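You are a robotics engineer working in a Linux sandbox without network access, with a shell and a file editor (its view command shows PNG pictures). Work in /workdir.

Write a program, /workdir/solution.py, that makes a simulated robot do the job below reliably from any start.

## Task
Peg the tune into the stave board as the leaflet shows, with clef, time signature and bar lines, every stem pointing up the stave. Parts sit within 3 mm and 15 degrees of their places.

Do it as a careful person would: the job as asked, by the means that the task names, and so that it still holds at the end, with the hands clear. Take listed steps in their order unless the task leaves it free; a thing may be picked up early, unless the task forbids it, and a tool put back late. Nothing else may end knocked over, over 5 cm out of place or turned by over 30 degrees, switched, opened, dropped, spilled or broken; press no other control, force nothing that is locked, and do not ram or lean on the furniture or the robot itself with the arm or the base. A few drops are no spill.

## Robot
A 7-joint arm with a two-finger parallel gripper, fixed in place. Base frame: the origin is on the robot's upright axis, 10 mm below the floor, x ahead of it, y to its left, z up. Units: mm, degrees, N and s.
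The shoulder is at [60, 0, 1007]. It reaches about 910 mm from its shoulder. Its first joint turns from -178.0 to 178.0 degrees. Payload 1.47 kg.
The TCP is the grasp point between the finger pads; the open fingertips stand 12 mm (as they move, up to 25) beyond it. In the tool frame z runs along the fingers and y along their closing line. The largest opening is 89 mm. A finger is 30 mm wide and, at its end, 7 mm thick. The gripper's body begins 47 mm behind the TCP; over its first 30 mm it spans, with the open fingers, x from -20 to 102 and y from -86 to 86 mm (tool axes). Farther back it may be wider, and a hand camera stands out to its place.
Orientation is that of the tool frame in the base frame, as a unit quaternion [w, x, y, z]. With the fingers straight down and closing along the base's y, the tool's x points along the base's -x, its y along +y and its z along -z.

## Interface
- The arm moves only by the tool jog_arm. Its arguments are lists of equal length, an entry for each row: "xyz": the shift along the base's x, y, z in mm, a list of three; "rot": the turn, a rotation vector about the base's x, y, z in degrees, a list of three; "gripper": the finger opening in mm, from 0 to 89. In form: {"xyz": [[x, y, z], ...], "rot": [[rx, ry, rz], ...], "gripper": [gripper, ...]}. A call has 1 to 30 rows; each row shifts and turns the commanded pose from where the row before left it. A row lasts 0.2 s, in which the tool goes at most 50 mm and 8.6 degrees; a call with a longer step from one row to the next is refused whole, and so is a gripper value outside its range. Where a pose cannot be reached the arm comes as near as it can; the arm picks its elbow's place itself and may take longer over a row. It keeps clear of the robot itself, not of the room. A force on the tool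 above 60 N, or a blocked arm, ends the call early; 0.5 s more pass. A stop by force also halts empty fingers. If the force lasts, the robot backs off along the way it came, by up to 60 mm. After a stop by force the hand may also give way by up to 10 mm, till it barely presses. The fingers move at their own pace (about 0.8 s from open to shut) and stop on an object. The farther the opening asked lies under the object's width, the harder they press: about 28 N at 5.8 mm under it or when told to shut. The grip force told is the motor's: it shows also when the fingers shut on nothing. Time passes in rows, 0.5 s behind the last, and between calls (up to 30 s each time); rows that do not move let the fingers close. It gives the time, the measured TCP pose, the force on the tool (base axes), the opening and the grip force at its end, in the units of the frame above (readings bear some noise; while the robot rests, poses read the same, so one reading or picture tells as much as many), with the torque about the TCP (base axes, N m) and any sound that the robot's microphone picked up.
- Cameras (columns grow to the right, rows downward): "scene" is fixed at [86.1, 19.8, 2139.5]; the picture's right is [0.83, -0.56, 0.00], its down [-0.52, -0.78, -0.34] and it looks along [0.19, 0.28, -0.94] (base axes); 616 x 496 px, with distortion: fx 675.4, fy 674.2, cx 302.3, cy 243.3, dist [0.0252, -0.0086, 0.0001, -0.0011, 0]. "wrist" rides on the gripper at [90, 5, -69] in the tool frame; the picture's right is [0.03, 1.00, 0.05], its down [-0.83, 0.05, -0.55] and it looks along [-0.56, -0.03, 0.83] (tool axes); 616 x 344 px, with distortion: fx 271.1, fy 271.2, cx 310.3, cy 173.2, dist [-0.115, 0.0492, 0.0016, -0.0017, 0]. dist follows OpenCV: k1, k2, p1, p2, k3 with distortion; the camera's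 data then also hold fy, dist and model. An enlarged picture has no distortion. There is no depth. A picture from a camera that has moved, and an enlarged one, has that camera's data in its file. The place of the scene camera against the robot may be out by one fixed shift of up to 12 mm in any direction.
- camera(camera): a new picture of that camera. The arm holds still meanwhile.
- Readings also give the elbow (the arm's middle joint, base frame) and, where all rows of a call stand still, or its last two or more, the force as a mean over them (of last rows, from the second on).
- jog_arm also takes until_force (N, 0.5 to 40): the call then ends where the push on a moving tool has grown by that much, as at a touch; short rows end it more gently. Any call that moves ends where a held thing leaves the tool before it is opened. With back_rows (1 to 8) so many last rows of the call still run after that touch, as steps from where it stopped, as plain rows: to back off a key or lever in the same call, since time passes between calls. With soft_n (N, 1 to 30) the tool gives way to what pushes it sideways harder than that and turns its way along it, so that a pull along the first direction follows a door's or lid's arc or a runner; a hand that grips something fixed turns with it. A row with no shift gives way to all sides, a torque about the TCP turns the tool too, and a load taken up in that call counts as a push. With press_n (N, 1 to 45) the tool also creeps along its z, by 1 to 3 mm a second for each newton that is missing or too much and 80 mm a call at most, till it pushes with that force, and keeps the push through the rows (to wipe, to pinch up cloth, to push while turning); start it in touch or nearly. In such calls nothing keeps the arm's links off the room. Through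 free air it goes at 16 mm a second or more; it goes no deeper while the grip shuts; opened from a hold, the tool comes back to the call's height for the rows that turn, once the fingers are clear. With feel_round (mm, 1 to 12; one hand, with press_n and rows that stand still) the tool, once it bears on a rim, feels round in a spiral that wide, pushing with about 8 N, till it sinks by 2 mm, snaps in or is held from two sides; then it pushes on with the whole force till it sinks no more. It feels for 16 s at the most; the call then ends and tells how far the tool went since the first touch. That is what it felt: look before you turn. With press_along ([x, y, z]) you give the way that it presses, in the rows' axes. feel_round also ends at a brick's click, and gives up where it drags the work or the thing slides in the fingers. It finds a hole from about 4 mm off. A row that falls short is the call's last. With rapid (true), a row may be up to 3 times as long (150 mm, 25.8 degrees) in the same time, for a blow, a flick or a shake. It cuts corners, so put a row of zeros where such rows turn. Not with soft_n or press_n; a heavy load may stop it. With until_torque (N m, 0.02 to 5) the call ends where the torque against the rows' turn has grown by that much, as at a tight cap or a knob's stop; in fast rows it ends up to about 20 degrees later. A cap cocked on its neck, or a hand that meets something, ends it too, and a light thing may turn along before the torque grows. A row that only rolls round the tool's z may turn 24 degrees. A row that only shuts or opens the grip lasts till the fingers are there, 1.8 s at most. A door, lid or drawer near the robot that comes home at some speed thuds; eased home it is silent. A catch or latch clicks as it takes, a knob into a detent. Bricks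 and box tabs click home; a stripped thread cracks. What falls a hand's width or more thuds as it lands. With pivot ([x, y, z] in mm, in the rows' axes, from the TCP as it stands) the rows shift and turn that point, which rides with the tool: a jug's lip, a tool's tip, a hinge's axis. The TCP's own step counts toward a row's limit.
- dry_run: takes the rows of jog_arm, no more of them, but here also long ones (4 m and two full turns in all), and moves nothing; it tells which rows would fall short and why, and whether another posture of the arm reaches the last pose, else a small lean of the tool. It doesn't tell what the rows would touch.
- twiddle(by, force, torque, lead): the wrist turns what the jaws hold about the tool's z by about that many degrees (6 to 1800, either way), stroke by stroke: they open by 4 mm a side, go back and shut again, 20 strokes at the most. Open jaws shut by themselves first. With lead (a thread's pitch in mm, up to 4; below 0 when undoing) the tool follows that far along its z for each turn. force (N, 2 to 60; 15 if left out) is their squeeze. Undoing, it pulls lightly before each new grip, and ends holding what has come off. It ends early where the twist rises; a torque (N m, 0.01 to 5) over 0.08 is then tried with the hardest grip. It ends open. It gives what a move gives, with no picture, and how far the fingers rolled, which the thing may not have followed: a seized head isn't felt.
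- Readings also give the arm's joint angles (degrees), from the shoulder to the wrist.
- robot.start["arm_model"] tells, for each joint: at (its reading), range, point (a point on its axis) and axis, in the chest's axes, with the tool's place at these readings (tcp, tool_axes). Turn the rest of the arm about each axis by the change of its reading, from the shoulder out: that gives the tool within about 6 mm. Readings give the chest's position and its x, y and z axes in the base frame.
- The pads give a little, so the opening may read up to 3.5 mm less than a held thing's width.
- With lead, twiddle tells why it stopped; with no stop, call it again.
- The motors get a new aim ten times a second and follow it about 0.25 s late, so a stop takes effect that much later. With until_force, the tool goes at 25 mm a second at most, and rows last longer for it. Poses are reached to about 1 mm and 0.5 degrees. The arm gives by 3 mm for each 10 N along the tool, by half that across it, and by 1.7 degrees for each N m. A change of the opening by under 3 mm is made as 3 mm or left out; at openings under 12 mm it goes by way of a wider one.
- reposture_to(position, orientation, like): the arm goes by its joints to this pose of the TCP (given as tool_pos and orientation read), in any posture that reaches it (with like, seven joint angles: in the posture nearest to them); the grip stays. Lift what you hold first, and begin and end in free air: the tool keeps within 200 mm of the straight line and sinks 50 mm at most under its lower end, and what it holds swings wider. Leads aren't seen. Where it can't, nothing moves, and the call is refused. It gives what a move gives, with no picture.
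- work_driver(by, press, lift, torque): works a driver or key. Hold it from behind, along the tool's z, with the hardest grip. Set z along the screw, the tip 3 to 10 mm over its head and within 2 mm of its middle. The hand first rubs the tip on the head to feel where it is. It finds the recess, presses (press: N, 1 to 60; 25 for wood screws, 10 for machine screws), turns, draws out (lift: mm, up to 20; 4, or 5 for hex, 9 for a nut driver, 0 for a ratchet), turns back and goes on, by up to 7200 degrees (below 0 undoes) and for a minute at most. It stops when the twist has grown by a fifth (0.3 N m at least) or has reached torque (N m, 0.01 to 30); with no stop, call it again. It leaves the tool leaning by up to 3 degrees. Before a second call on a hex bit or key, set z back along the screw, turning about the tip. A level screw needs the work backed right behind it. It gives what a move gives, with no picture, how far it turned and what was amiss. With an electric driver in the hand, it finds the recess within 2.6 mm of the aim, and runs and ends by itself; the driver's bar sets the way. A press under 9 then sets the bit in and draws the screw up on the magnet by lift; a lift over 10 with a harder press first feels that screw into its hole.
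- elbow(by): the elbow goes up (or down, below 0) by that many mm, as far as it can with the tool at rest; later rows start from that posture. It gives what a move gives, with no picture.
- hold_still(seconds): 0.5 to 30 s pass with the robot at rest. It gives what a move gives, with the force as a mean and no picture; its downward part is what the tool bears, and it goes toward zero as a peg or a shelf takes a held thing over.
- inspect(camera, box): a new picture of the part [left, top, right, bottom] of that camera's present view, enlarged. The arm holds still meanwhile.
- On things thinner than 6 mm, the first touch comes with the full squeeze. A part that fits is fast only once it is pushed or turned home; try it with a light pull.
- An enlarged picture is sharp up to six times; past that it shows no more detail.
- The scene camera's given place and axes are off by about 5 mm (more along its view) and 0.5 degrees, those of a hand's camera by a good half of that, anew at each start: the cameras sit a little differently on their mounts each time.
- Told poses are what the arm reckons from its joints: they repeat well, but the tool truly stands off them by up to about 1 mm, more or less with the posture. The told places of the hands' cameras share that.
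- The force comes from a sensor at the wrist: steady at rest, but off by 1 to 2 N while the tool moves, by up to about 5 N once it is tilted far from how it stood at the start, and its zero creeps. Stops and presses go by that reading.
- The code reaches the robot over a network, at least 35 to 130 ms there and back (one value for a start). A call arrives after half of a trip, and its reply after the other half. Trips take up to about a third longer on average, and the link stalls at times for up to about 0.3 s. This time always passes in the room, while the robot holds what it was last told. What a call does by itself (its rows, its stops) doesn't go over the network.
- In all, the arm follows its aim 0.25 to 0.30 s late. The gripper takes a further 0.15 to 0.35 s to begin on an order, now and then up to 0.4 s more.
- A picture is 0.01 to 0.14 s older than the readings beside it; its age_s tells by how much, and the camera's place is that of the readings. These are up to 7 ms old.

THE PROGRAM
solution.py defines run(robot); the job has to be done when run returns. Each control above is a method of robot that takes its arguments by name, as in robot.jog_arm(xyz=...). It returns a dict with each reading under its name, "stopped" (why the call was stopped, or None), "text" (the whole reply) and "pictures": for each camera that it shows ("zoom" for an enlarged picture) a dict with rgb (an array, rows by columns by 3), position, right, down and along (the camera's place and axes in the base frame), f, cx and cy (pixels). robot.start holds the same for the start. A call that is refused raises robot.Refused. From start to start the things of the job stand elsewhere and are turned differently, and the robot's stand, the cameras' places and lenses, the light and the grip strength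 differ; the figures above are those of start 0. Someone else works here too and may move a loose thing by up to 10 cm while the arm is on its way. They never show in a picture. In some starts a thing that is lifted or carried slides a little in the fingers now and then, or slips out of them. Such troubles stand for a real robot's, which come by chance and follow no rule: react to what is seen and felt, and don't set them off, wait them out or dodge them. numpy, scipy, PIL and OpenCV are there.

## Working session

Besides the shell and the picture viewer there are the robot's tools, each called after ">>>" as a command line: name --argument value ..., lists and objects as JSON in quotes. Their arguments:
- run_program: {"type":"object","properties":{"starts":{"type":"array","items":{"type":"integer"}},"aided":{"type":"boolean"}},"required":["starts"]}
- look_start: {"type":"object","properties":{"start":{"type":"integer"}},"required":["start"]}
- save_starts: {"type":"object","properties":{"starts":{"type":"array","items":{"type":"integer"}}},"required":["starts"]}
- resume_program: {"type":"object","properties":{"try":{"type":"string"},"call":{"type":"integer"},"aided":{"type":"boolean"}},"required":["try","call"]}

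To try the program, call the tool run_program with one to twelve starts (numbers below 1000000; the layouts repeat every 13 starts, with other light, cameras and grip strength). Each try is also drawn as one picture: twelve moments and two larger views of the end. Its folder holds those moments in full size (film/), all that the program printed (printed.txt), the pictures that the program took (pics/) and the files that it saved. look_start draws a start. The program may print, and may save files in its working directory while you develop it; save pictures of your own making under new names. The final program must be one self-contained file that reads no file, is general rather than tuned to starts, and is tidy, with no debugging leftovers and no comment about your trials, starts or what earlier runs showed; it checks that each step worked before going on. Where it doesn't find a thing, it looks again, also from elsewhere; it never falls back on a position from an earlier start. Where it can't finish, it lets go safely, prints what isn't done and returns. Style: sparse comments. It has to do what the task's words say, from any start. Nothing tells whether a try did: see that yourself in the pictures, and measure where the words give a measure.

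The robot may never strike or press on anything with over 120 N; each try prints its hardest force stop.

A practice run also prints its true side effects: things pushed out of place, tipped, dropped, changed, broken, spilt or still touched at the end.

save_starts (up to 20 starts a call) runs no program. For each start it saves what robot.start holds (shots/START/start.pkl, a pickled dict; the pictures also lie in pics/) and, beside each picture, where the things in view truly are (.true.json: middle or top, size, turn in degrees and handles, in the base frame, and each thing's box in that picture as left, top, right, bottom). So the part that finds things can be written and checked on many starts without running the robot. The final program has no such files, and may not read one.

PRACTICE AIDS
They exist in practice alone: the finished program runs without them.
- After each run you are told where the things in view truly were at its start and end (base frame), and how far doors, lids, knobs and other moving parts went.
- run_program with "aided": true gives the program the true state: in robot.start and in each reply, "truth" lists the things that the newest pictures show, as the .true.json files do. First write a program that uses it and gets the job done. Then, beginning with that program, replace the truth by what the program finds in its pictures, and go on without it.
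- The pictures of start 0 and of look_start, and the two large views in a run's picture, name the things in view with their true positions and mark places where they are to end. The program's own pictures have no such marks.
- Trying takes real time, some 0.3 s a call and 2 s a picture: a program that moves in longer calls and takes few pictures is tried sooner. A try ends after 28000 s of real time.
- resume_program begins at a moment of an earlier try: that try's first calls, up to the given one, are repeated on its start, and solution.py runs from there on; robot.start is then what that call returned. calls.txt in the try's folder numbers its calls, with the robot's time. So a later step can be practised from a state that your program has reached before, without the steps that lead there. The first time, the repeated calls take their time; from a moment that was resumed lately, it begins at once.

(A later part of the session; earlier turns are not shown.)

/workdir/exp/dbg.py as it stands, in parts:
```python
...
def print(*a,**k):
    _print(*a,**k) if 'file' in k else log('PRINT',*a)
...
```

>>> run_program --starts '[0,3]' --aided true

```text
start 0: the program ran to its end; ended at 139 s after 79 calls; force stops 0; side effects: none; picture: runs/010_start0/film.png
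truly, at the start (base frame, mm): quarter note middle [118.0, 586.0, 753.0], turned -37.0 degrees; quarter note middle [-13.0, 672.0, 739.0], turned 10.0 degrees; quarter note middle [283.0, 369.0, 747.0], turned -5.0 degrees; quarter note middle [146.0, 491.0, 747.0], turned 11.0 degrees; half note middle [547.0, 294.0, 747.0], turned 134.0 degrees; half note middle [214.0, 430.0, 742.0], turned 158.0 degrees; quarter note middle [245.0, 564.0, 752.0], turned -165.0 degrees; quarter note middle [292.0, 523.0, 748.0], turned -101.0 degrees; quarter note middle [704.0, 202.0, 739.0], turned -108.0 degrees; quarter note middle [623.0, 146.0, 752.0], turned 123.0 degrees; whole note middle [53.0, 555.0, 742.0], turned -101.0 degrees; treble clef middle [658.0, 322.0, 752.0], turned -42.0 degrees; time signature middle [135.0, 791.0, 741.0], turned -28.0 degrees; bar line middle [201.0, 728.0, 753.0], turned 138.0 degrees; bar line middle [227.0, 704.0, 753.0], turned 139.0 degrees; bar line middle [697.0, 287.0, 753.0], turned 138.0 degrees
truly, at the end (base frame, mm): quarter note middle [118.0, 586.0, 753.0], turned -37.0 degrees; quarter note middle [-13.0, 672.0, 739.0], turned 10.0 degrees; quarter note middle [146.0, 491.0, 747.0], turned 11.0 degrees; half note middle [547.0, 294.0, 747.0], turned 134.0 degrees; half note middle [214.0, 430.0, 742.0], turned 158.0 degrees; quarter note middle [245.0, 564.0, 752.0], turned -165.0 degrees; quarter note middle [292.0, 523.0, 748.0], turned -101.0 degrees; quarter note middle [704.0, 202.0, 739.0], turned -108.0 degrees; quarter note middle [623.0, 146.0, 752.0], turned 123.0 degrees; whole note middle [53.0, 555.0, 742.0], turned -101.0 degrees; treble clef middle [658.0, 322.0, 752.0], turned -42.0 degrees;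 time signature middle [135.0, 791.0, 741.0], turned -28.0 degrees; bar line middle [201.0, 728.0, 753.0], turned 138.0 degrees; bar line middle [227.0, 704.0, 753.0], turned 139.0 degrees; bar line middle [697.0, 287.0, 753.0], turned 138.0 degrees; stave board middle [447.0, 535.0, 748.0], turned -42.0 degrees
Traceback (most recent call last):
  File "solution.py", line 1816, in run
    try: _run(spy)
         ~~~~^^^^^
  File "solution.py", line 1707, in run
    job.prepare()
    ~~~~~~~~~~~^^
  File "solution.py", line 1613, in prepare
    self.stock.search()
    ~~~~~~~~~~~~~~~~~^^
  File "solution.py", line 1771, in g
    try: r=f(self,*a,**k)
           ~^^^^^^^^^^^^^
  File "solution.py", line 1227, in search
    self.examine(holder + 4 * Z, BLOCKS)
    ~~~~~~~~~~~~^^^^^^^^^^^^^^^^^^^^^^^^
  File "solution.py", line 1776, in g
    if after: after(self,r,ctx,time.process_time()-t0,*a,**k)
              ~~~~~^^^^^^^^^^^^^^^^^^^^^^^^^^^^^^^^^^^^^^^^^^
  File "solution.py", line 1785, in _ex
    log(' exam #%d'%SPY[0].n,near.round().astype(int),' '.join(RECS),'->',pdesc(r)+terr(r),'%.0fs'%t); RECS.clear()
                                                                                   ~~~~^^^
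  File "solution.py", line 1761, in terr
    ts=[(apply(inverse(W),np.array(t['centre']))-c,t) for t in spy.truth if t['name'] in KIND]
                                                                                         ^^^^
NameError: name 'KIND' is not defined

start 3: the program ran to its end; ended at 115 s after 71 calls; force stops 0; side effects: none; picture: runs/010_start3/film.png
truly, at the start (base frame, mm): quarter note middle [322.0, 389.0, 742.0], turned 23.0 degrees; quarter note middle [468.0, 461.0, 736.0], turned -35.0 degrees; quarter note middle [312.0, 47.0, 736.0], turned 111.0 degrees; quarter note middle [316.0, 173.0, 737.0], turned -8.0 degrees; half note middle [606.0, -293.0, 745.0], turned 131.0 degrees; half note middle [365.0, 417.0, 745.0], turned -126.0 degrees; quarter note middle [324.0, -24.0, 744.0], turned -32.0 degrees; quarter note middle [304.0, -142.0, 736.0], turned 65.0 degrees; quarter note middle [473.0, -154.0, 745.0], turned -99.0 degrees; quarter note middle [551.0, -362.0, 736.0], turned -12.0 degrees; whole note middle [457.0, 372.0, 748.0], turned 154.0 degrees; treble clef middle [439.0, -333.0, 743.0], turned 171.0 degrees; time signature middle [614.0, 403.0, 746.0], turned 86.0 degrees; bar line middle [532.0, 334.0, 750.0], turned 91.0 degrees; bar line middle [533.0, 300.0, 750.0], turned 91.0 degrees; bar line middle [555.0, -317.0, 750.0], turned -42.0 degrees
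truly, at the end (base frame, mm): quarter note middle [322.0, 389.0, 742.0], turned 23.0 degrees; quarter note middle [468.0, 461.0, 736.0], turned -35.0 degrees; quarter note middle [316.0, 173.0, 737.0], turned -8.0 degrees; half note middle [606.0, -293.0, 745.0], turned 131.0 degrees; half note middle [365.0, 417.0, 745.0], turned -126.0 degrees; quarter note middle [473.0, -154.0, 745.0], turned -99.0 degrees; quarter note middle [551.0, -362.0, 736.0], turned -12.0 degrees; whole note middle [457.0, 372.0, 748.0], turned 154.0 degrees; treble clef middle [439.0, -333.0, 743.0], turned 171.0 degrees; time signature middle [614.0, 403.0, 746.0], turned 86.0 degrees; bar line middle [532.0, 334.0, 750.0], turned 91.0 degrees; bar line middle [533.0, 300.0, 750.0], turned 91.0 degrees; bar line middle [555.0, -317.0, 750.0], turned -42.0 degrees; stave tune work board middle [492.0, 29.0, 737.0], turned -89.0 degrees; stave board middle [558.0, 31.0, 745.0], turned -89.0 degrees
Traceback (most recent call last):
  File "solution.py", line 1816, in run
    try: _run(spy)
         ~~~~^^^^^
  File "solution.py", line 1707, in run
    job.prepare()
    ~~~~~~~~~~~^^
  File "solution.py", line 1613, in prepare
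    self.stock.search()
    ~~~~~~~~~~~~~~~~~^^
  File "solution.py", line 1771, in g
    try: r=f(self,*a,**k)
           ~^^^^^^^^^^^^^
  File "solution.py", line 1227, in search
    self.examine(holder + 4 * Z, BLOCKS)
    ~~~~~~~~~~~~^^^^^^^^^^^^^^^^^^^^^^^^
  File "solution.py", line 1776, in g
    if after: after(self,r,ctx,time.process_time()-t0,*a,**k)
              ~~~~~^^^^^^^^^^^^^^^^^^^^^^^^^^^^^^^^^^^^^^^^^^
  File "solution.py", line 1785, in _ex
    log(' exam #%d'%SPY[0].n,near.round().astype(int),' '.join(RECS),'->',pdesc(r)+terr(r),'%.0fs'%t); RECS.clear()
                                                                                   ~~~~^^^
  File "solution.py", line 1761, in terr
    ts=[(apply(inverse(W),np.array(t['centre']))-c,t) for t in spy.truth if t['name'] in KIND]
                                                                                         ^^^^
NameError: name 'KIND' is not defined
```

```bash
cd /workdir && sed -i "s/^SPY=\[\]/SPY=[]\nKIND={'quarter note':'quarter','half note':'half','whole note':'whole','treble clef':'clef','time signature':'time','bar line':'bar'}/" exp/dbg.py && cat src/*.py exp/rec.py exp/dbg.py > solution.py; ls runs/010_start0 runs/010_start0/pics | head -20; grep -l truly -r runs/010_start0 | head; cut -c1-250 runs/010_start0/log.txt | head -20
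```

```text
runs/010_start0:
calls.pkl
calls.txt
extra.pkl
film
film.png
log.txt
pics
pics.pkl
printed.txt
solution.py

runs/010_start0/pics:
000_scene.json
000_scene.png
000_wrist.json
000_wrist.png
001_scene.json
001_scene.png
004_wrist.json
fine [448.36 534.17 758.05] -41.7 0.9627 [ 2.58 -0.97  3.77] 47.5
tune q3 q3 q3 q4 h5 h4 q3 q5 q4 q4 w3
   #32 jog_ 62.0  [-212.96  -62.67  264.75] F [0.  0.1 0.4] gap 88.8 0.1 [106, 70, -105, 60, -88, -77, 175] ['out of reach, approached as far as the arm can: row 8 (row 8: joint 7 at its end (1 is at the shoulder); short by 17.0 mm and 2.0 degrees)']
   #34 repo 67.1  [-214.89  -64.12  263.95] F [0.2 0.3 0.4] gap 88.8 0.1 [74, 12, 1, 108, -21, 24, 45]  
 exam #66 [-351  -19   -4] ba-0.16 -> None 3s
Traceback (most recent call last):
  File "solution.py", line 1816, in run
    try: _run(spy)
         ~~~~^^^^^
  File "solution.py", line 1707, in run
    job.prepare()
    ~~~~~~~~~~~^^
  File "solution.py", line 1613, in prepare
    self.stock.search()
    ~~~~~~~~~~~~~~~~~^^
  File "solution.py", line 1771, in g
    try: r=f(self,*a,**k)
           ~^^^^^^^^^^^^^
  File "solution.py", line 1227, in search
    self.examine(holder + 4 * Z, BLOCKS)
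```

>>> run_program --starts '[0,3]' --aided true

```text
start 0: the program ran to its end; ended at 327 s after 173 calls; force stops 0; side effects: none; picture: runs/011_start0/film.png
truly, at the start (base frame, mm): quarter note middle [118.0, 586.0, 753.0], turned -37.0 degrees; quarter note middle [-13.0, 672.0, 739.0], turned 10.0 degrees; quarter note middle [283.0, 369.0, 747.0], turned -5.0 degrees; quarter note middle [146.0, 491.0, 747.0], turned 11.0 degrees; half note middle [547.0, 294.0, 747.0], turned 134.0 degrees; half note middle [214.0, 430.0, 742.0], turned 158.0 degrees; quarter note middle [245.0, 564.0, 752.0], turned -165.0 degrees; quarter note middle [292.0, 523.0, 748.0], turned -101.0 degrees; quarter note middle [704.0, 202.0, 739.0], turned -108.0 degrees; quarter note middle [623.0, 146.0, 752.0], turned 123.0 degrees; whole note middle [53.0, 555.0, 742.0], turned -101.0 degrees; treble clef middle [658.0, 322.0, 752.0], turned -42.0 degrees; time signature middle [135.0, 791.0, 741.0], turned -28.0 degrees; bar line middle [201.0, 728.0, 753.0], turned 138.0 degrees; bar line middle [227.0, 704.0, 753.0], turned 139.0 degrees; bar line middle [697.0, 287.0, 753.0], turned 138.0 degrees
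truly, at the end (base frame, mm): quarter note middle [118.0, 586.0, 753.0], turned -37.0 degrees; quarter note middle [-13.0, 672.0, 739.0], turned 10.0 degrees; quarter note middle [283.0, 369.0, 747.0], turned -5.0 degrees; quarter note middle [146.0, 491.0, 747.0], turned 11.0 degrees; half note middle [547.0, 294.0, 747.0], turned 134.0 degrees; half note middle [214.0, 430.0, 742.0], turned 158.0 degrees; quarter note middle [245.0, 564.0, 752.0], turned -165.0 degrees; quarter note middle [292.0, 523.0, 748.0], turned -101.0 degrees; quarter note middle [704.0, 202.0, 739.0], turned -108.0 degrees; quarter note middle [623.0, 146.0, 752.0], turned 123.0 degrees; whole note middle [53.0, 555.0, 742.0], turned -101.0 degrees; treble clef middle [658.0, 322.0, 752.0], turned -42.0 degrees; time signature middle [135.0, 791.0, 741.0], turned -28.0 degrees; bar line middle [201.0, 728.0, 753.0], turned 138.0 degrees; bar line middle [227.0, 704.0, 753.0], turned 139.0 degrees; bar line middle [697.0, 287.0, 753.0], turned 138.0 degrees
Traceback (most recent call last):
  File "solution.py", line 1817, in run
    try: _run(spy)
         ~~~~^^^^^
  File "solution.py", line 1708, in run
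    job.work()
    ~~~~~~~~^^
  File "solution.py", line 1684, in work
    part, transfer = self.choose()
                     ~~~~~~~~~~~^^
  File "solution.py", line 1777, in g
    if after: after(self,r,ctx,time.process_time()-t0,*a,**k)
              ~~~~~^^^^^^^^^^^^^^^^^^^^^^^^^^^^^^^^^^^^^^^^^^
  File "solution.py", line 1793, in _ch
    log('CHOOSE #%d t%.0f open%d'%(SPY[0].n,j.bench.arm.state['time_s'],len(j.open_slots)),pdesc(r[0]),r[0] and 'mv%d '%r[0].moves+('SEAT ' if r[1].seated else 'LAY ')+desc(r[1],r[0]),'%.0fs'%t)
                                                                                                                                                                        ^^^^
NameError: name 'desc' is not defined. Did you mean: 'disc'?

start 3: the program ran to its end; ended at 383 s after 188 calls; force stops 0; side effects: none; picture: runs/011_start3/film.png
truly, at the start (base frame, mm): quarter note middle [322.0, 389.0, 742.0], turned 23.0 degrees; quarter note middle [468.0, 461.0, 736.0], turned -35.0 degrees; quarter note middle [312.0, 47.0, 736.0], turned 111.0 degrees; quarter note middle [316.0, 173.0, 737.0], turned -8.0 degrees; half note middle [606.0, -293.0, 745.0], turned 131.0 degrees; half note middle [365.0, 417.0, 745.0], turned -126.0 degrees; quarter note middle [324.0, -24.0, 744.0], turned -32.0 degrees; quarter note middle [304.0, -142.0, 736.0], turned 65.0 degrees; quarter note middle [473.0, -154.0, 745.0], turned -99.0 degrees; quarter note middle [551.0, -362.0, 736.0], turned -12.0 degrees; whole note middle [457.0, 372.0, 748.0], turned 154.0 degrees; treble clef middle [439.0, -333.0, 743.0], turned 171.0 degrees; time signature middle [614.0, 403.0, 746.0], turned 86.0 degrees; bar line middle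 [532.0, 334.0, 750.0], turned 91.0 degrees; bar line middle [533.0, 300.0, 750.0], turned 91.0 degrees; bar line middle [555.0, -317.0, 750.0], turned -42.0 degrees
truly, at the end (base frame, mm): quarter note middle [322.0, 389.0, 742.0], turned 23.0 degrees; quarter note middle [468.0, 461.0, 736.0], turned -35.0 degrees; quarter note middle [312.0, 47.0, 736.0], turned 111.0 degrees; quarter note middle [316.0, 173.0, 737.0], turned -8.0 degrees; half note middle [606.0, -293.0, 745.0], turned 131.0 degrees; half note middle [365.0, 417.0, 745.0], turned -126.0 degrees; quarter note middle [324.0, -24.0, 744.0], turned -32.0 degrees; quarter note middle [473.0, -154.0, 745.0], turned -99.0 degrees; quarter note middle [551.0, -362.0, 736.0], turned -12.0 degrees; whole note middle [457.0, 372.0, 748.0], turned 154.0 degrees; treble clef middle [439.0, -333.0, 743.0], turned 171.0 degrees; time signature middle [614.0, 403.0, 746.0], turned 86.0 degrees; bar line middle [532.0, 334.0, 750.0], turned 91.0 degrees; bar line middle [533.0, 300.0, 750.0], turned 91.0 degrees; bar line middle [555.0, -317.0, 750.0], turned -42.0 degrees; stave tune work board middle [492.0, 29.0, 737.0], turned -89.0 degrees
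Traceback (most recent call last):
  File "solution.py", line 1817, in run
    try: _run(spy)
         ~~~~^^^^^
  File "solution.py", line 1708, in run
    job.work()
    ~~~~~~~~^^
  File "solution.py", line 1684, in work
    part, transfer = self.choose()
                     ~~~~~~~~~~~^^
  File "solution.py", line 1777, in g
    if after: after(self,r,ctx,time.process_time()-t0,*a,**k)
              ~~~~~^^^^^^^^^^^^^^^^^^^^^^^^^^^^^^^^^^^^^^^^^^
  File "solution.py", line 1793, in _ch
    log('CHOOSE #%d t%.0f open%d'%(SPY[0].n,j.bench.arm.state['time_s'],len(j.open_slots)),pdesc(r[0]),r[0] and 'mv%d '%r[0].moves+('SEAT ' if r[1].seated else 'LAY ')+desc(r[1],r[0]),'%.0fs'%t)
                                                                                                                                                                        ^^^^
NameError: name 'desc' is not defined. Did you mean: 'disc'?
```

```bash
cd /workdir && sed -n 2,6p exp/e4.py >> exp/rec.py && cat > tmp/lint.py <<'EOF'
import sys,dis,builtins,types
src=open(sys.argv[1]).read(); code=compile(src,'s','exec'); g={}; exec(code,g)
def walk(c):
    for i in dis.get_instructions(c):
        if i.opname=='LOAD_GLOBAL' and i.argval not in g and not hasattr(builtins,i.argval): print('undefined',i.argval,c.co_name)
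    for k in c.co_consts:
        if isinstance(k,types.CodeType): walk(k)
walk(code); print('lint ok')
EOF
cat > mk.sh <<'EOF'
cd /workdir; cat src/*.py exp/rec.py exp/dbg.py > solution.py; python3 tmp/lint.py solution.py
EOF
sh mk.sh; cut -c1-200 runs/011_start0/log.txt | grep -v '^    ' | head -40;  cut -c1-200 runs/011_start3/log.txt | grep -v '^    '| head -50; grep -c elbow runs/011_start0/calls.txt
```

```text
lint ok
fine [448.34 534.16 758.14] -41.6 0.9626 [ 2.58 -0.97  3.66] 46.9
tune q3 q3 q3 q4 h5 h4 q3 q5 q4 q4 w3
   #32 jog_ 60.7  [-214.21  -63.47  262.86] F [0.4 0.1 0.3] gap 88.8 0.1 [106, 70, -103, 60, -90, -76, 176] ['out of reach, approached as far as the arm can: row 8 (row 8: joint 7 at its end (1 is at 
   #34 repo 65.0  [-213.31  -63.73  264.76] F [0.2 0.2 0.6] gap 88.8 0.1 [74, 12, 1, 107, -21, 25, 44]  
 exam #66 [-351  -19   -4] ba-0.15 -> None 3s
 exam #79 [-313  -19   -4] ba-0.03 ba-0.03 ba+0.22 ba+0.22 -> ba(-313,-19,-0) t1 y0 u177 ok 14s
 exam #86 [-277  -19   -4] ba+0.23 -> ba(-278,-20,-0) t0 y1 u28 ok 3s
 exam #92 [298 -19  -4] cl+0.17 -> cl(298,-19,-1) t0 y-0 u124 ok 3s
 exam #98 [351 -19  -4] ba+0.19 -> ba(351,-19,-0) t0 y-0 u40 ok 3s
 exam #104 [422 -98 -12] qu+0.23 -> qu(423,-95,-20) t90 y20 u180 ok 3s
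 exam #110 [-424 -186  -12] qu+0.21 -> qu(-427,-185,-20) t90 y139 u-180 ok 3s
 exam #117 [-408  -18  -12] ti+0.18 -> ti(-404,-17,-12) t0 y14 u125 ok 3s
 exam #124 [   0 -218  -12] qu+0.14 -> qu(-1,-218,-11) t91 y126 u-179 ok 2s
 exam #130 [-188 -216  -12] qu+0.12 -> qu(-188,-214,-11) t91 y141 u-180 ok 2s
 exam #136 [-188 -104  -12] qu+0.18 -> qu(-188,-102,-2) t3 y-123 u96 ok 2s
 exam #142 [-282 -202  -12] qu+0.25 -> qu(-279,-200,-1) t1 y5 u44 ok 2s
 exam #148 [ 216 -114  -12] ha+0.09 -> ha(214,-116,-10) t91 y-97 u180 ok 2s
 exam #154 [-118 -122  -12] qu+0.16 -> qu(-123,-123,-3) t17 y-59 u-150 ok 2s
 exam #160 [ 398 -174  -12] qu+0.18 -> qu(403,-173,-21) t90 y75 u132 ok 2s
 exam #166 [-308 -248  -12] wh+0.15 -> wh(-308,-247,-11) t0 y-59 u106 ok 2s
 exam #172 [-100 -248  -12] ha+0.13 -> ha(-99,-251,-21) t180 y170 u30 ok 2s
searched () {} missing {} t 322.4
Traceback (most recent call last):
  File "solution.py", line 1817, in run
  File "solution.py", line 1708, in run
  File "solution.py", line 1684, in work
  File "solution.py", line 1777, in g
  File "solution.py", line 1793, in _ch
NameError: name 'desc' is not defined. Did you mean: 'disc'?

END calls 173 pics 82 t 326.6 cpu 68 real 319
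fine [559.16  31.5  755.33] -88.6 0.9373 [-0.39 -0.27  1.73] 49.9
tune q3 q3 q3 q4 h5 h4 q3 q5 q4 q4 w3
 exam #64 [-342  -19   -4] ba-0.14 -> None 3s
 exam #70 [-305  -19   -4] ba+0.20 -> ba(-305,-19,1) t1 y0 u169 !!T:ba [ 2.1 -0.9 -1.2] dt-1 3s
 exam #76 [-270  -19   -4] ba+0.20 -> ba(-270,-19,1) t0 y0 u115 ok 3s
 exam #82 [291 -19  -4] --1.00 -> None 3s
 exam #88 [342 -19  -4] ba+0.05 -> ba(347,-11,0) t1 y47 u20 !!T:ba [ 0.8 -1.8 -1. ] dt-1 3s
 exam #100 [ 402 -132  -12] cl+0.04 cl+0.04 cl+0.25 cl+0.25 -> cl(362,-127,-7) t17 y-100 u-32 ok 17s
 exam #106 [-422  -64  -12] qu+0.13 -> qu(-425,-63,-19) t90 y140 u-180 ok 3s
 exam #120 [-362   66  -12] ti-0.03 ti-0.03 ti+0.07 ti+0.07 -> ti(-370,68,-8) t90 y67 u-0 ok 14s
 exam #126 [-352 -220  -12] qu+0.22 -> qu(-349,-221,-2) t18 y112 u-105 ok 2s
 exam #133 [394   2 -12] qu+0.13 -> qu(394,3,-18) t92 y162 u-178 ok 2s
 exam #139 [310  30 -12] ha+0.10 -> ha(312,26,-10) t91 y-55 u-179 ok 2s
 exam #145 [200 -88 -12] qu+0.16 -> qu(202,-90,-10) t91 y76 u-179 ok 2s
 exam #152 [  58 -216  -12] qu+0.17 -> qu(56,-217,-11) t90 y146 u-179 ok 2s
 exam #160 [-168 -232  -12] qu+0.14 -> qu(-167,-235,-19) t97 y-116 u-178 ok 2s
 exam #166 [-408 -178  -12] ha+0.11 -> ha(-407,-179,-21) t91 y-127 u149 ok 2s
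 exam #172 [-346  -90  -12] wh+0.18 -> wh(-344,-93,-3) t0 y61 u60 ok 2s
 exam #179 [ 156 -248  -12] qu+0.17 -> qu(149,-253,-19) t90 y-120 u-180 ok 2s
 exam #187 [ -40 -248  -12] qu+0.21 -> qu(-39,-256,-19) t90 y-73 u-180 ok 2s
searched () {} missing {} t 379.0
Traceback (most recent call last):
  File "solution.py", line 1817, in run
  File "solution.py", line 1708, in run
  File "solution.py", line 1684, in work
  File "solution.py", line 1777, in g
  File "solution.py", line 1793, in _ch
NameError: name 'desc' is not defined. Did you mean: 'disc'?

END calls 188 pics 88 t 382.9 cpu 84 real 372
4
```

>>> run_program --starts '[0,3,1]' --aided true

```text
start 0: the program ran to its end; ended at 12037 s after 5224 calls; force stops 0; side effects: none; picture: runs/012_start0/film.png
truly, at the start (base frame, mm): quarter note middle [118.0, 586.0, 753.0], turned -37.0 degrees; quarter note middle [-13.0, 672.0, 739.0], turned 10.0 degrees; quarter note middle [283.0, 369.0, 747.0], turned -5.0 degrees; quarter note middle [146.0, 491.0, 747.0], turned 11.0 degrees; half note middle [547.0, 294.0, 747.0], turned 134.0 degrees; half note middle [214.0, 430.0, 742.0], turned 158.0 degrees; quarter note middle [245.0, 564.0, 752.0], turned -165.0 degrees; quarter note middle [292.0, 523.0, 748.0], turned -101.0 degrees; quarter note middle [704.0, 202.0, 739.0], turned -108.0 degrees; quarter note middle [623.0, 146.0, 752.0], turned 123.0 degrees; whole note middle [53.0, 555.0, 742.0], turned -101.0 degrees; treble clef middle [658.0, 322.0, 752.0], turned -42.0 degrees; time signature middle [135.0, 791.0, 741.0], turned -28.0 degrees; bar line middle [201.0, 728.0, 753.0], turned 138.0 degrees; bar line middle [227.0, 704.0, 753.0], turned 139.0 degrees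; bar line middle [697.0, 287.0, 753.0], turned 138.0 degrees
truly, at the end (base frame, mm): quarter note middle [380.0, 591.0, 761.0], turned -40.0 degrees; quarter note middle [328.0, 624.0, 761.0], turned -41.0 degrees; quarter note middle [532.0, 461.0, 761.0], turned -41.0 degrees; quarter note middle [480.0, 494.0, 761.0], turned -41.0 degrees; half note middle [445.0, 536.0, 761.0], turned -43.0 degrees; half note middle [424.0, 566.0, 761.0], turned -28.0 degrees; quarter note middle [516.0, 488.0, 761.0], turned -41.0 degrees; quarter note middle [556.0, 441.0, 761.0], turned -42.0 degrees; quarter note middle [351.0, 604.0, 761.0], turned -41.0 degrees; quarter note middle [304.0, 644.0, 761.0], turned -42.0 degrees; whole note middle [578.0, 384.0, 761.0], turned -42.0 degrees; treble clef middle [260.0, 694.0, 760.0], turned -41.0 degrees; time signature middle [142.0, 790.0, 741.0], turned -29.0 degrees; bar line middle [465.0, 519.0, 761.0], turned 139.0 degrees; bar line middle [401.0, 574.0, 761.0], turned 139.0 degrees; bar line middle [576.0, 423.0, 761.0], turned 139.0 degrees

start 3: the program ran to its end; ended at 17572 s after 7035 calls; force stops 0; side effects: none; picture: runs/012_start3/film.png
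truly, at the start (base frame, mm): quarter note middle [322.0, 389.0, 742.0], turned 23.0 degrees; quarter note middle [468.0, 461.0, 736.0], turned -35.0 degrees; quarter note middle [312.0, 47.0, 736.0], turned 111.0 degrees; quarter note middle [316.0, 173.0, 737.0], turned -8.0 degrees; half note middle [606.0, -293.0, 745.0], turned 131.0 degrees; half note middle [365.0, 417.0, 745.0], turned -126.0 degrees; quarter note middle [324.0, -24.0, 744.0], turned -32.0 degrees; quarter note middle [304.0, -142.0, 736.0], turned 65.0 degrees; quarter note middle [473.0, -154.0, 745.0], turned -99.0 degrees; quarter note middle [551.0, -362.0, 736.0], turned -12.0 degrees; whole note middle [457.0, 372.0, 748.0], turned 154.0 degrees; treble clef middle [439.0, -333.0, 743.0], turned 171.0 degrees; time signature middle [614.0, 403.0, 746.0], turned 86.0 degrees; bar line middle [532.0, 334.0, 750.0], turned 91.0 degrees; bar line middle [533.0, 300.0, 750.0], turned 91.0 degrees; bar line middle [555.0, -317.0, 750.0], turned -42.0 degrees
truly, at the end (base frame, mm): quarter note middle [542.0, 123.0, 758.0], turned -98.0 degrees; quarter note middle [551.0, 95.0, 758.0], turned -93.0 degrees; quarter note middle [366.0, 216.0, 750.0], turned 42.0 degrees; quarter note middle [544.0, 153.0, 758.0], turned -96.0 degrees; half note middle [557.0, 41.0, 758.0], turned -93.0 degrees; quarter note middle [535.0, -38.0, 758.0], turned -90.0 degrees; quarter note middle [553.0, -70.0, 758.0], turned -93.0 degrees; quarter note middle [542.0, -100.0, 758.0], turned -94.0 degrees; quarter note middle [540.0, -130.0, 758.0], turned -93.0 degrees; whole note middle [510.0, -181.0, 758.0], turned 92.0 degrees; treble clef middle [451.0, -340.0, 743.0], turned 162.0 degrees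; time signature middle [556.0, 218.0, 757.0], turned -93.0 degrees; bar line middle [535.0, 336.0, 750.0], turned 91.0 degrees; bar line middle [536.0, 300.0, 750.0], turned 92.0 degrees; bar line middle [539.0, -156.0, 758.0], turned -93.0 degrees

start 1: the program ran to its end; ended at 9935 s after 4165 calls; force stops 0; side effects: none; picture: runs/012_start1/film.png
truly, at the start (base frame, mm): quarter note middle [221.0, 678.0, 740.0], turned -149.0 degrees; quarter note middle [247.0, 252.0, 741.0], turned 3.0 degrees; quarter note middle [47.0, 489.0, 744.0], turned -178.0 degrees; quarter note middle [482.0, 220.0, 740.0], turned -59.0 degrees; half note middle [448.0, 16.0, 732.0], turned 31.0 degrees; half note middle [144.0, 417.0, 745.0], turned -42.0 degrees; quarter note middle [325.0, 206.0, 745.0], turned 10.0 degrees; quarter note middle [384.0, 130.0, 744.0], turned -7.0 degrees; quarter note middle [386.0, 77.0, 732.0], turned -71.0 degrees; quarter note middle [538.0, -28.0, 740.0], turned 99.0 degrees; whole note middle [140.0, 655.0, 735.0], turned 122.0 degrees; treble clef middle [625.0, 153.0, 745.0], turned 130.0 degrees; time signature middle [160.0, 550.0, 743.0], turned -160.0 degrees; bar line middle [226.0, 604.0, 746.0], turned 131.0 degrees; bar line middle [249.0, 577.0, 746.0], turned 131.0 degrees; bar line middle [659.0, 114.0, 746.0], turned 131.0 degrees
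truly, at the end (base frame, mm): quarter note middle [351.0, 485.0, 753.0], turned -49.0 degrees; quarter note middle [331.0, 508.0, 753.0], turned -47.0 degrees; quarter note middle [371.0, 462.0, 753.0], turned -49.0 degrees; quarter note middle [516.0, 327.0, 753.0], turned -50.0 degrees; half note middle [453.0, 383.0, 753.0], turned -49.0 degrees; half note middle [436.0, 416.0, 753.0], turned -32.0 degrees; quarter note middle [398.0, 446.0, 753.0], turned -49.0 degrees; quarter note middle [481.0, 338.0, 753.0], turned -48.0 degrees; quarter note middle [529.0, 298.0, 753.0], turned -49.0 degrees; quarter note middle [548.0, 276.0, 753.0], turned -47.0 degrees; whole note middle [562.0, 216.0, 753.0], turned 131.0 degrees; treble clef middle [295.0, 563.0, 752.0], turned -49.0 degrees; time signature middle [315.0, 540.0, 752.0], turned -49.0 degrees; bar line middle [415.0, 426.0, 753.0], turned 131.0 degrees; bar line middle [471.0, 364.0, 753.0], turned 131.0 degrees; bar line middle [566.0, 255.0, 753.0], turned 131.0 degrees
```

```bash
cd /workdir; tail -n1 runs/012_start*/log.txt; du -sh runs/012*; grep -v '^   #' runs/012_start1/log.txt | cut -c1-170 | sed -n 1,150p
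```

```text
==> runs/012_start0/log.txt <==
END calls 5224 pics 2192 t 12036.9 cpu 3836 real 14425

==> runs/012_start1/log.txt <==
END calls 4165 pics 1827 t 9935.2 cpu 3420 real 11637

==> runs/012_start3/log.txt <==
END calls 7035 pics 2246 t 17571.6 cpu 4799 real 23772
997M	runs/012_start0
919M	runs/012_start1
1.1G	runs/012_start3
fine [444.7  385.26 750.39] -48.5 0.9479 [ 0.3  -1.31  1.29] 47.4
tune q3 q3 q3 q4 h5 h4 q3 q5 q4 q4 w3
 exam #67 [-346  -19   -4] ba-0.13 -> None 3s
 exam #73 [-308  -19   -4] ba+0.21 -> ba(-308,-19,0) t0 y-180 u-172 ok 3s
 exam #79 [-273  -19   -4] ba+0.22 -> ba(-273,-19,0) t0 y0 u14 ok 3s
 exam #85 [294 -19  -4] cl+0.24 -> cl(293,-19,-1) t0 y178 u-32 ok 3s
 exam #91 [346 -19  -4] ba+0.20 -> ba(345,-19,0) t1 y-0 u4 ok 3s
 exam #98 [  74 -218  -12] qu+0.22 -> qu(72,-218,-2) t4 y59 u53 ok 3s
 exam #105 [-316 -102  -12] ti+0.25 -> ti(-312,-104,-3) t1 y-111 u3 ok 3s
 exam #111 [-334 -216  -12] qu+0.21 -> qu(-333,-212,-11) t91 y140 u167 ok 2s
 exam #118 [168 -86 -12] qu+0.16 -> qu(168,-82,-11) t91 y76 u180 ok 2s
 exam #124 [-370    6  -12] qu+0.14 -> qu(-368,6,-11) t91 y-15 u-180 ok 2s
 exam #132 [ 258 -236  -12] ha+0.13 -> ha(259,-238,-18) t97 y-117 u-178 ok 2s
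 exam #138 [-406  -50  -12] wh+0.18 -> wh(-404,-49,-10) t0 y-8 u-71 ok 2s
 exam #146 [ 356 -198  -12] qu+0.22 -> qu(352,-197,-11) t91 y-125 u-180 ok 2s
 exam #153 [ 166 -226  -12] qu+0.23 -> qu(163,-229,-2) t3 y41 u51 ok 2s
 exam #159 [-224 -226  -12] ha+0.18 -> ha(-221,-223,-2) t4 y7 u69 ok 2s
 exam #166 [ 208 -252  -12] qu+0.23 -> qu(211,-252,-19) t91 y64 u-180 ok 2s
 exam #172 [ -34 -244  -12] qu+0.16 -> qu(-38,-252,-20) t90 y-38 u149 ok 2s
searched () {} missing {} t 327.7
CHOOSE #172 t328 open16 wh(-404,-49,-10) t0 y-8 u-71 mv0 SEAT m10.3 w18.0 phi19 0>0 sh0.0 x208,-23 1s
  see  #175 0.87 [-0.1  0.4  0.6] [0 0 0] gap 24.7  ok
  seeH #184 0.80 [ 0.4  0.1 -0.2] [0 0 0] gap 17.9  ok
  seeH #191 0.84 [ 0.2  0.3 -0.3] [0 0 0] gap 17.9  ok
  low h1.4 F [-0.9 -2.2  6.7]
  see  #198 0.86 [ 0.3 -0.4  1.1] [0 0 0] gap 24.7  ok
CHOOSE #198 t372 open15 ba(345,-19,0) t1 y-0 u4 mv0 SEAT m10.4 w4.7 phi0 0>0 sh0.0 x181,4 0s
  see  #201 0.88 [-0.2  0.3  0. ] [0 1 0] gap 12.9  ok
  seeH #210 0.80 [-0.1  0.1 -0.2] [0 0 0] gap 4.9  ok
  low h0.5 F [-0.9 -1.9  3.2]
  see  #217 0.86 [0.2 0.  0.3] [0 0 0] gap 12.9  ok
CHOOSE #217 t397 open14 qu(352,-197,-11) t91 y-125 u-180 mv0 LAY m8.6 w14.4 phi90 -3>-4 sh0.0 x321,-180 1s
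  see  #220 0.85 [-0.  -0.1  0.3] [1 0 0] gap 20.9  ok
  seeH #227 0.86 [ 0.2 -0.   0.1] [0 0 0] gap 14.4  ok
  low h0.6 F [-0.2 -0.4  1.8]
  see  #233 0.87 [ 0.5 -0.3  0.5] [0 2 0] gap 21.7  ok
CHOOSE #233 t424 open14 qu(329,-181,1) t92 y0 u180 mv1 SEAT m6.0 w14.4 phi-90 -36>54 sh0.0 x154,-14 0s
  see  #236 0.86 [ 0.4 -0.1  0. ] [-1 -1 -1] gap 21.7  ok
  seeH #246 0.84 [0.1 0.1 0.2] [ 1  1 -1] gap 14.4  ok
  seeH #253 0.86 [-0.3  0.2 -0.3] [0 0 0] gap 14.4  ok
  low h0.7 F [-0.2 -2.6  3.2]
  see  #261 0.84 [-0.3 -0.3  0.3] [ 0 -1  1] gap 21.7  ok
CHOOSE #261 t467 open13 qu(211,-252,-19) t91 y64 u-180 mv0 LAY m9.6 w14.0 phi-80 -10>9 sh0.0 x321,-180 1s
  see  #264 0.87 [-0.  -0.7 -0. ] [1 0 0] gap 21.7  ok
  seeH #273 0.88 [-0.2  0.3 -0.2] [0 0 0] gap 14.4  ok
  low h0.4 F [-0.2  0.1  1.2]
  see  #279 0.86 [-0.1  0.2  0.1] [0 0 0] gap 21.3  ok
CHOOSE #279 t496 open13 qu(329,-180,1) t90 y-0 u180 mv1 SEAT m6.2 w14.4 phi-90 -34>54 sh0.0 x124,-14 0s
  see  #282 0.88 [ 0.4 -0.2  0.4] [-1  0  0] gap 21.3  ok
  seeH #290 0.84 [0.  0.1 0.2] [ 0  1 -1] gap 14.4  ok
  low h0.1 F [ 0.8 -2.   5.1]
  see  #298 0.83 [-0.4 -0.2  0.3] [ 0 -1 -1] gap 21.7  ok
CHOOSE #298 t526 open12 qu(168,-82,-11) t91 y76 u180 mv0 LAY m8.5 w14.0 phi-80 -11>-11 sh0.0 x321,-180 1s
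  see  #301 0.77 [-0.4 -0.2  0.3] [1 1 0] gap 21.7  ok
  seeH #309 0.90 [-0.2  0.1 -0.1] [-1  0  0] gap 14.1  ok
  low h0.3 F [-0.3 -0.   1.4]
  see  #315 0.86 [0.2 0.9 0. ] [ 1 -1  0] gap 21.3  ok
CHOOSE #315 t554 open12 qu(329,-179,1) t89 y-0 u179 mv1 SEAT m6.2 w14.4 phi-90 -34>54 sh0.0 x94,-4 0s
  see  #318 0.86 [ 0.4 -0.2  0.3] [-1  1  0] gap 21.3  ok
  seeH #325 0.84 [0.  0.3 0.2] [ 0  2 -1] gap 14.4  ok
  low h-0.3 F [-1.3 -2.6  2.7]
  see  #332 0.82 [-0.2 -0.2  0.2] [ 0 -1 -1] gap 21.7  ok
CHOOSE #332 t580 open11 qu(163,-229,-2) t3 y41 u51 mv0 SEAT m9.7 w13.8 phi-70 -2>-4 sh0.0 x63,-23 1s
  see  #335 0.91 [0.  0.1 0.4] [0 0 0] gap 21.7  ok
  seeH #342 0.90 [-0.2 -0.1  0. ] [ 0 -1  0] gap 14.1  ok
  low h-0.0 F [-0.6 -0.7  2.6]
  see  #350 0.89 [-0.1 -0.1  0.2] [ 1 -1  0] gap 21.3  ok
CHOOSE #350 t608 open10 ba(-273,-19,0) t0 y0 u14 mv0 SEAT m10.4 w4.7 phi0 0>0 sh0.0 x37,4 0s
  see  #353 0.89 [0.2 0.  0.2] [0 0 0] gap 13.3  ok
  seeH #362 0.82 [0.4 0.1 0.2] [0 0 0] gap 4.9  ok
  low h0.1 F [-0.7 -1.4  2.8]
  see  #369 0.87 [0.1 0.5 0.1] [0 0 0] gap 12.9  ok
CHOOSE #369 t635 open9 ha(259,-238,-18) t97 y-117 u-178 mv0 LAY m6.3 w14.4 phi90 -3>-9 sh0.0 x321,-180 1s
  see  #372 0.82 [0.  0.1 0.7] [1 0 0] gap 20.9  ok
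  seeH #379 0.89 [ 0.4 -0.1 -0.1] [0 0 0] gap 14.4  ok
  low h1.1 F [-0.9 -0.4  0.9]
  see  #385 0.83 [0.4 0.  0.9] [ 0  1 -1] gap 21.7  ok
CHOOSE #385 t662 open9 ha(329,-180,2) t91 y-1 u-180 mv1 SEAT m6.2 w14.0 phi-80 -32>59 sh0.0 x10,-14 0s
  see  #388 0.87 [ 0.8 -0.7 -0.3] [ 0 -1  0] gap 21.7  ok
  seeH #397 0.82 [-0.   0.1  0.3] [ 0  1 -1] gap 14.4  ok
  seeH #404 0.84 [-0.1 -0.2  0.4] [0 1 0] gap 14.4  ok
  low h0.4 F [-0.9 -0.9  1.4]
  see  #413 0.87 [-0.3  0.2  0.5] [ 0  1 -1] gap 21.3  ok
CHOOSE #413 t710 open8 ha(-221,-223,-2) t4 y7 u69 mv0 SEAT m9.8 w13.8 phi-69 3>0 sh0.0 x-19,-4 1s
  see  #416 0.88 [ 0.5 -0.   0.5] [0 0 0] gap 21.3  ok
  seeH #424 0.88 [ 0.2  0.  -0.1] [-1  0  0] gap 14.1  ok
  low h0.8 F [ 2.1 -0.3  4.6]
  see  #431 0.86 [-0.1  0.4  1. ] [ 0 -1  1] gap 21.3  ok
CHOOSE #431 t737 open7 ba(-308,-19,0) t0 y-180 u-172 mv0 SEAT m10.0 w4.7 phi180 0>0 sh0.0 x-45,4 0s
  see  #434 0.88 [ 0.2  0.5 -0. ] [0 0 0] gap 13.3  ok
  seeH #441 0.82 [-0.1  0.2 -0.2] [-1  0  0] gap 4.9  ok
  low h0.6 F [-0.3 -1.3  4.5]
  see  #447 0.86 [-0.3  0.3  0.2] [0 0 0] gap 12.9  ok
CHOOSE #447 t761 open6 qu(72,-218,-2) t4 y59 u53 mv0 SEAT m9.7 w13.8 phi-70 -2>-4 sh0.0 x-72,-14 1s
  see  #450 0.90 [0.3 0.3 0.2] [0 1 0] gap 20.9  ok
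  seeH #458 0.89 [-0.3 -0.2 -0.2] [ 1 -1  0] gap 14.4  ok
  low h0.7 F [-0.8 -0.8  3. ]
  see  #464 0.88 [ 0.2 -0.1  0.2] [ 0 -1  0] gap 21.3  ok
CHOOSE #464 t787 open5 qu(-333,-212,-11) t91 y140 u167 mv0 LAY m5.8 w14.4 phi-90 -13>0 sh0.0 x-321,-141 2s
  see  #467 0.87 [ 0.3 -0.1  0. ] [0 0 0] gap 21.3  ok
  seeH #476 0.88 [-0.2  0.  -0.1] [0 1 0] gap 14.4  ok
  low h0.9 F [-0.6 -0.5  1.6]
  see  #482 0.86 [0.5 0.2 0.2] [0 0 0] gap 21.7  ok
CHOOSE #482 t818 open5 qu(-328,-142,1) t90 y180 u180 mv1 SEAT m6.2 w14.4 phi-90 -35>54 sh0.0 x-102,-23 0s
  see  #485 0.86 [-0.4 -0.2  0.4] [1 0 0] gap 21.7  ok
  seeH #492 0.86 [ 0.2 -0.1  0.4] [0 1 0] gap 14.4  ok
  low h0.2 F [-0.4 -1.2  3.3]
  see  #498 0.79 [-0.5 -0.1  0.2] [ 0 -1 -1] gap 21.7  ok
CHOOSE #498 t846 open4 qu(-368,6,-11) t91 y-15 u-180 mv0 LAY m6.7 w14.0 phi100 9>10 sh0.0 x-321,-141 3s
  see  #501 0.83 [0.3 0.  0.2] [1 1 0] gap 21.7  ok
  seeH #508 0.86 [-0.3  0.1 -0.3] [1 0 0] gap 14.1  ok
  low h0.3 F [-0.7 -0.5  1. ]
  see  #514 0.84 [-0.1 -0.1 -0. ] [ 0 -2  0] gap 21.3  ok
CHOOSE #514 t880 open4 qu(-329,-142,1) t92 y-180 u180 mv1 SEAT m6.0 w14.4 phi-90 -36>54 sh0.0 x-133,-23 0s
  see  #517 0.87 [-0.1 -0.2  0.9] [ 1  1 -1] gap 21.3  ok
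  seeH #524 0.88 [ 0.2 -0.2  0.2] [0 1 0] gap 14.4  ok
  low h0.6 F [-0.5 -1.   3.4]
  see  #534 0.80 [-0.1 -0.4  0.4] [ 0 -1  0] gap 21.7  ok
CHOOSE #534 t917 open3 qu(-38,-252,-20) t90 y-38 u149 mv0 LAY m4.6 w17.1 phi-130 8>4 sh0.0 x-321,-144 2s
  see  #537 0.85 [-0.5 -0.   0.1] [ 0 -1  0] gap 24.3  ok
  seeH #547 0.79 [-0.1  0.  -0.4] [-1  0  0] gap 16.7  ok
  low h0.7 F [-0.6 -1.2  2.8]
  see  #553 0.11 [0. 0. 0.] [0 0 0] gap 23.9  !!T:qu [ -0.8  -8.7 -10. ] dt0
  TROUBLE run #553 the part is not where it was put
PRINT Looking at the quarter note again: the part is not where it was put.
 exam #560 [-329 -144    0] qu+0.17 -> qu(-330,-150,1) t91 y180 u-180 ok 3s
CHOOSE #560 t965 open3 qu(-330,-150,1) t91 y180 u-180 mv1 SEAT m6.1 w14.4 phi-90 -35>54 sh0.0 x-163,-23 0s
  see  #563 0.87 [-0.4  0.   0.4] [0 1 0] gap 21.7  ok
  seeH #573 0.85 [ 0.2 -0.1  0.3] [1 1 0] gap 14.4  ok
  low h-0.2 F [-0.6 -1.   1.7]
  see  #579 0.82 [-0.5 -0.4  0.3] [ 0 -1  0] gap 21.7  ok
CHOOSE #579 t1004 open2 cl(293,-19,-1) t0 y178 u-32 mv0 SEAT m9.3 w30.7 phi180 0>0 sh0.0 x-227,4 0s
  see  #582 0.93 [ 0.   0.1 -0.1] [0 0 0] gap 37.6  ok
  seeH #589 0.75 [-0.1 -0.  -0. ] [1 1 0] gap 30.4  ok
  low h0.3 F [-0.8 -0.1  3.4]
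  see  #596 0.76 [ 0.   0.3 -0.6] [0 0 0] gap 37.6  ok
 exam #602 [-228    5    6] cl-0.14 cl-0.14 -> None 4s
 exam #620 [-346  -19   -4] ba-0.16 -> None 3s
 exam #626 [-308  -19   -4] --1.00 -> None 3s
 exam #632 [-273  -19   -4] --1.00 -> None 3s
 exam #638 [294 -19  -4] --1.00 -> None 3s
 exam #644 [346 -19  -4] --1.00 -> None 3s
 exam #650 [-320 -120  -12] --1.00 -> None 3s
 exam #656 [-238  -16    7] cl-0.13 -> None 3s
 exam #662 [-248  -56    7] --1.00 -> None 3s
 exam #668 [-320 -120  -12] --1.00 --1.00 -> None 9s
 exam #680 [-238  -16    7] cl+0.03 cl-0.14 cl+0.03 cl-0.11 -> cl(-228,5,6) t1 y0 u13 ok 16s
searched (array([-227.94,    5.06,    6.02]),) {} missing {} t 1205.3
CHOOSE #680 t1205 open1 ti(-312,-104,-3) t1 y-111 u3 mv0 SEAT m9.5 w75.8 phi90 0>0 sh0.0 x-197,4 0s
  see  #683 0.93 [-0.1 -0.4  0.1] [-1  0  0] gap 82.8  ok
```

```bash
cd /workdir && grep -v '^   #' runs/012_start1/log.txt | cut -c1-150 | sed -n '151,215p' | grep -v 'None'; echo ......; grep -E 'CHOOSE|TROUBLE|REVIEW|searched|Interr|fine' runs/012_start1/log.txt | cut -c1-140 | sed -n '28,70p'
```

```text
  seeH #690 0.69 [-0.7  0.1  0.6] [2 4 2] gap 75.6  ok
  seeH #697 0.78 [0.8 0.1 1.2] [ -1 -42  -2] gap 75.6  !!T:ti [-2.9  0.3  1.3] dt-39
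  seeH #705 0.83 [ 0.1 -0.   0.2] [0 0 0] gap 75.6  !!T:ti [-1.2 -0.5  2.7] dt39
  TROUBLE lower #714 the peg did not find its hole
PRINT Looking at the time signature again: the peg did not find its hole.
 exam #725 [-312 -103   -5] ti+0.26 -> ti(-312,-103,-3) t0 y-111 u5 ok 2s
CHOOSE #725 t1311 open1 ti(-312,-103,-3) t0 y-111 u5 mv1 SEAT m9.5 w75.8 phi90 0>0 sh0.0 x-197,4 0s
  see  #728 0.14 [0. 0. 0.] [0 0 0] gap 82.8  !!T:ti [-25.5  21.8  -0.4] dt90
  TROUBLE take #728 the part has moved
PRINT Looking at the time signature again: the part has moved.
 exam #742 [-312 -103   -3] ti+0.15 ti+0.13 ti+0.13 -> ti(-338,-86,-9) t90 y-100 u180 ok 5s
CHOOSE #742 t1338 open1 ti(-338,-86,-9) t90 y-100 u180 mv2 LAY m9.7 w75.8 phi-90 0>0 sh0.0 x-320,-161 1s
  see  #745 0.88 [-0.1  0.3  0.4] [0 0 0] gap 82.8  ok
  seeH #754 0.75 [-0.3  0.2  0.7] [ 0 -2 -1] gap 75.6  ok
  low h0.6 F [-0.3 -0.4  1.9]
  see  #760 0.87 [-0.9  0.1  0.4] [ 0  0 -1] gap 82.8  ok
 exam #766 [-328 -161    3] ti+0.14 -> ti(-328,-161,3) t90 y179 u-180 ok 2s
CHOOSE #766 t1377 open1 ti(-328,-161,3) t90 y179 u-180 mv3 SEAT m5.8 w75.8 phi-90 -40>50 sh1.8 x-345,-18 0s
  see  #769 0.93 [-0.2  0.1  0.4] [ 0 -2  0] gap 82.8  ok
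  seeH #777 0.94 [ 0.9 -0.  -0.8] [0 0 0] gap 75.6  ok
  seeH #786 0.94 [ 0.3 -0.  -0.2] [0 0 0] gap 75.6  ok
  low h2.3 F [-2.  -0.1  2.1]
  see  #797 0.66 [-1.1  0.6  0.5] [1 0 1] gap 82.8  ok
 exam #803 [-347  -18   -1] ti+0.24 -> ti(-348,-18,-2) t0 y180 u179 ok 2s
CHOOSE #803 t1438 open1 ti(-348,-18,-2) t0 y180 u179 mv4 SEAT m9.7 w75.8 phi-90 0>0 sh0.0 x-197,4 0s
  see  #806 0.92 [0.1 0.1 0.5] [0 2 0] gap 82.8  ok
  seeH #813 0.84 [ 1.3 -0.2 -1.4] [ 0 -2  0] gap 75.6  ok
  seeH #820 0.81 [-0.7 -0.1  0.7] [0 3 0] gap 75.6  ok
  low h0.6 F [-0.2  0.3  2.2]
  see  #830 0.76 [-3.   0.4  0.9] [ 1 -3 -1] gap 82.8  ok
searched (array([-200.62,    5.15,    7.57]),) {} missing {'time': 1} t 1772.0
 exam #1047 [-22  16   7] qu+0.10 -> qu(-22,-4,11) t7 y18 u-59 !!T:ha [-0.8 -0.2 -1.8] dt-7 3s
  TROUBLE travel #1087 the arm did not get to its goal
......
  TROUBLE lower #714 the peg did not find its hole
CHOOSE #725 t1311 open1 ti(-312,-103,-3) t0 y-111 u5 mv1 SEAT m9.5 w75.8 phi90 0>0 sh0.0 x-197,4 0s
  TROUBLE take #728 the part has moved
CHOOSE #742 t1338 open1 ti(-338,-86,-9) t90 y-100 u180 mv2 LAY m9.7 w75.8 phi-90 0>0 sh0.0 x-320,-161 1s
CHOOSE #766 t1377 open1 ti(-328,-161,3) t90 y179 u-180 mv3 SEAT m5.8 w75.8 phi-90 -40>50 sh1.8 x-345,-18 0s
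CHOOSE #803 t1438 open1 ti(-348,-18,-2) t0 y180 u179 mv4 SEAT m9.7 w75.8 phi-90 0>0 sh0.0 x-197,4 0s
searched (array([-200.62,    5.15,    7.57]),) {} missing {'time': 1} t 1772.0
CHOOSE #950 t1772 open1 None None 0s
  TROUBLE travel #1087 the arm did not get to its goal
searched () {'thorough': True} missing {'time': 1} t 2240.3
CHOOSE #1154 t2240 open1 None None 0s
searched () {'thorough': False} missing {'time': 1} t 2650.4
CHOOSE #1321 t2650 open1 None None 0s
  TROUBLE travel #1420 the arm did not get to its goal
searched () {'thorough': True} missing {'time': 1} t 3106.6
CHOOSE #1523 t3107 open1 None None 0s
searched () {'thorough': False} missing {'time': 1} t 3515.9
CHOOSE #1692 t3516 open1 None None 0s
PRINT Interrupted: a part is missing or out of reach.
fine [442.24 388.55 750.39] -48.6 0.9477 [ 0.37 -1.31  1.38] 3572.2
searched () {} missing {'clef': 1, 'bar': 3} t 4143.4
CHOOSE #1950 t4143 open5 ha(-19,-5,8) t1 y16 u-70 mv0 SEAT m10.0 w13.8 phi-69 0>0 sh0.0 x-19,-4 1s
  TROUBLE take #1954 the fingers met something
searched (array([-18.74,  -5.05,   8.36]),) {} missing {'clef': 1, 'bar': 2, 'half': 1} t 4449.0
CHOOSE #2076 t4449 open4 None None 0s
  TROUBLE travel #2174 the arm did not get to its goal
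  TROUBLE travel #2221 the arm did not get to its goal
searched () {'thorough': True} missing {'clef': 1, 'bar': 2, 'half': 1} t 5113.8
CHOOSE #2334 t5114 open4 None None 0s
searched () {'thorough': False} missing {'clef': 1, 'bar': 2, 'half': 1} t 5481.2
CHOOSE #2480 t5481 open4 None None 0s
  TROUBLE travel #2585 the arm did not get to its goal
searched () {'thorough': True} missing {'clef': 1, 'bar': 2, 'half': 1} t 6204.4
CHOOSE #2753 t6204 open4 None None 0s
searched () {'thorough': False} missing {'clef': 1, 'bar': 2, 'half': 1} t 6653.5
CHOOSE #2919 t6654 open4 None None 0s
PRINT Interrupted: a part is missing or out of reach.
fine [442.15 388.66 750.46] -48.6 0.9476 [ 0.41 -1.35  1.23] 6713.7
searched () {} missing {'clef': 1, 'bar': 3} t 7229.9
CHOOSE #3164 t7230 open5 ha(-19,-5,8) t1 y16 u-62 mv0 SEAT m10.0 w13.8 phi-69 0>0 sh0.0 x-19,-4 1s
  TROUBLE take #3168 the fingers met something
searched (array([-18.66,  -4.81,   8.3 ]),) {} missing {'clef': 1, 'bar': 2, 'half': 1} t 7549.8
CHOOSE #3291 t7550 open4 None None 0s
```

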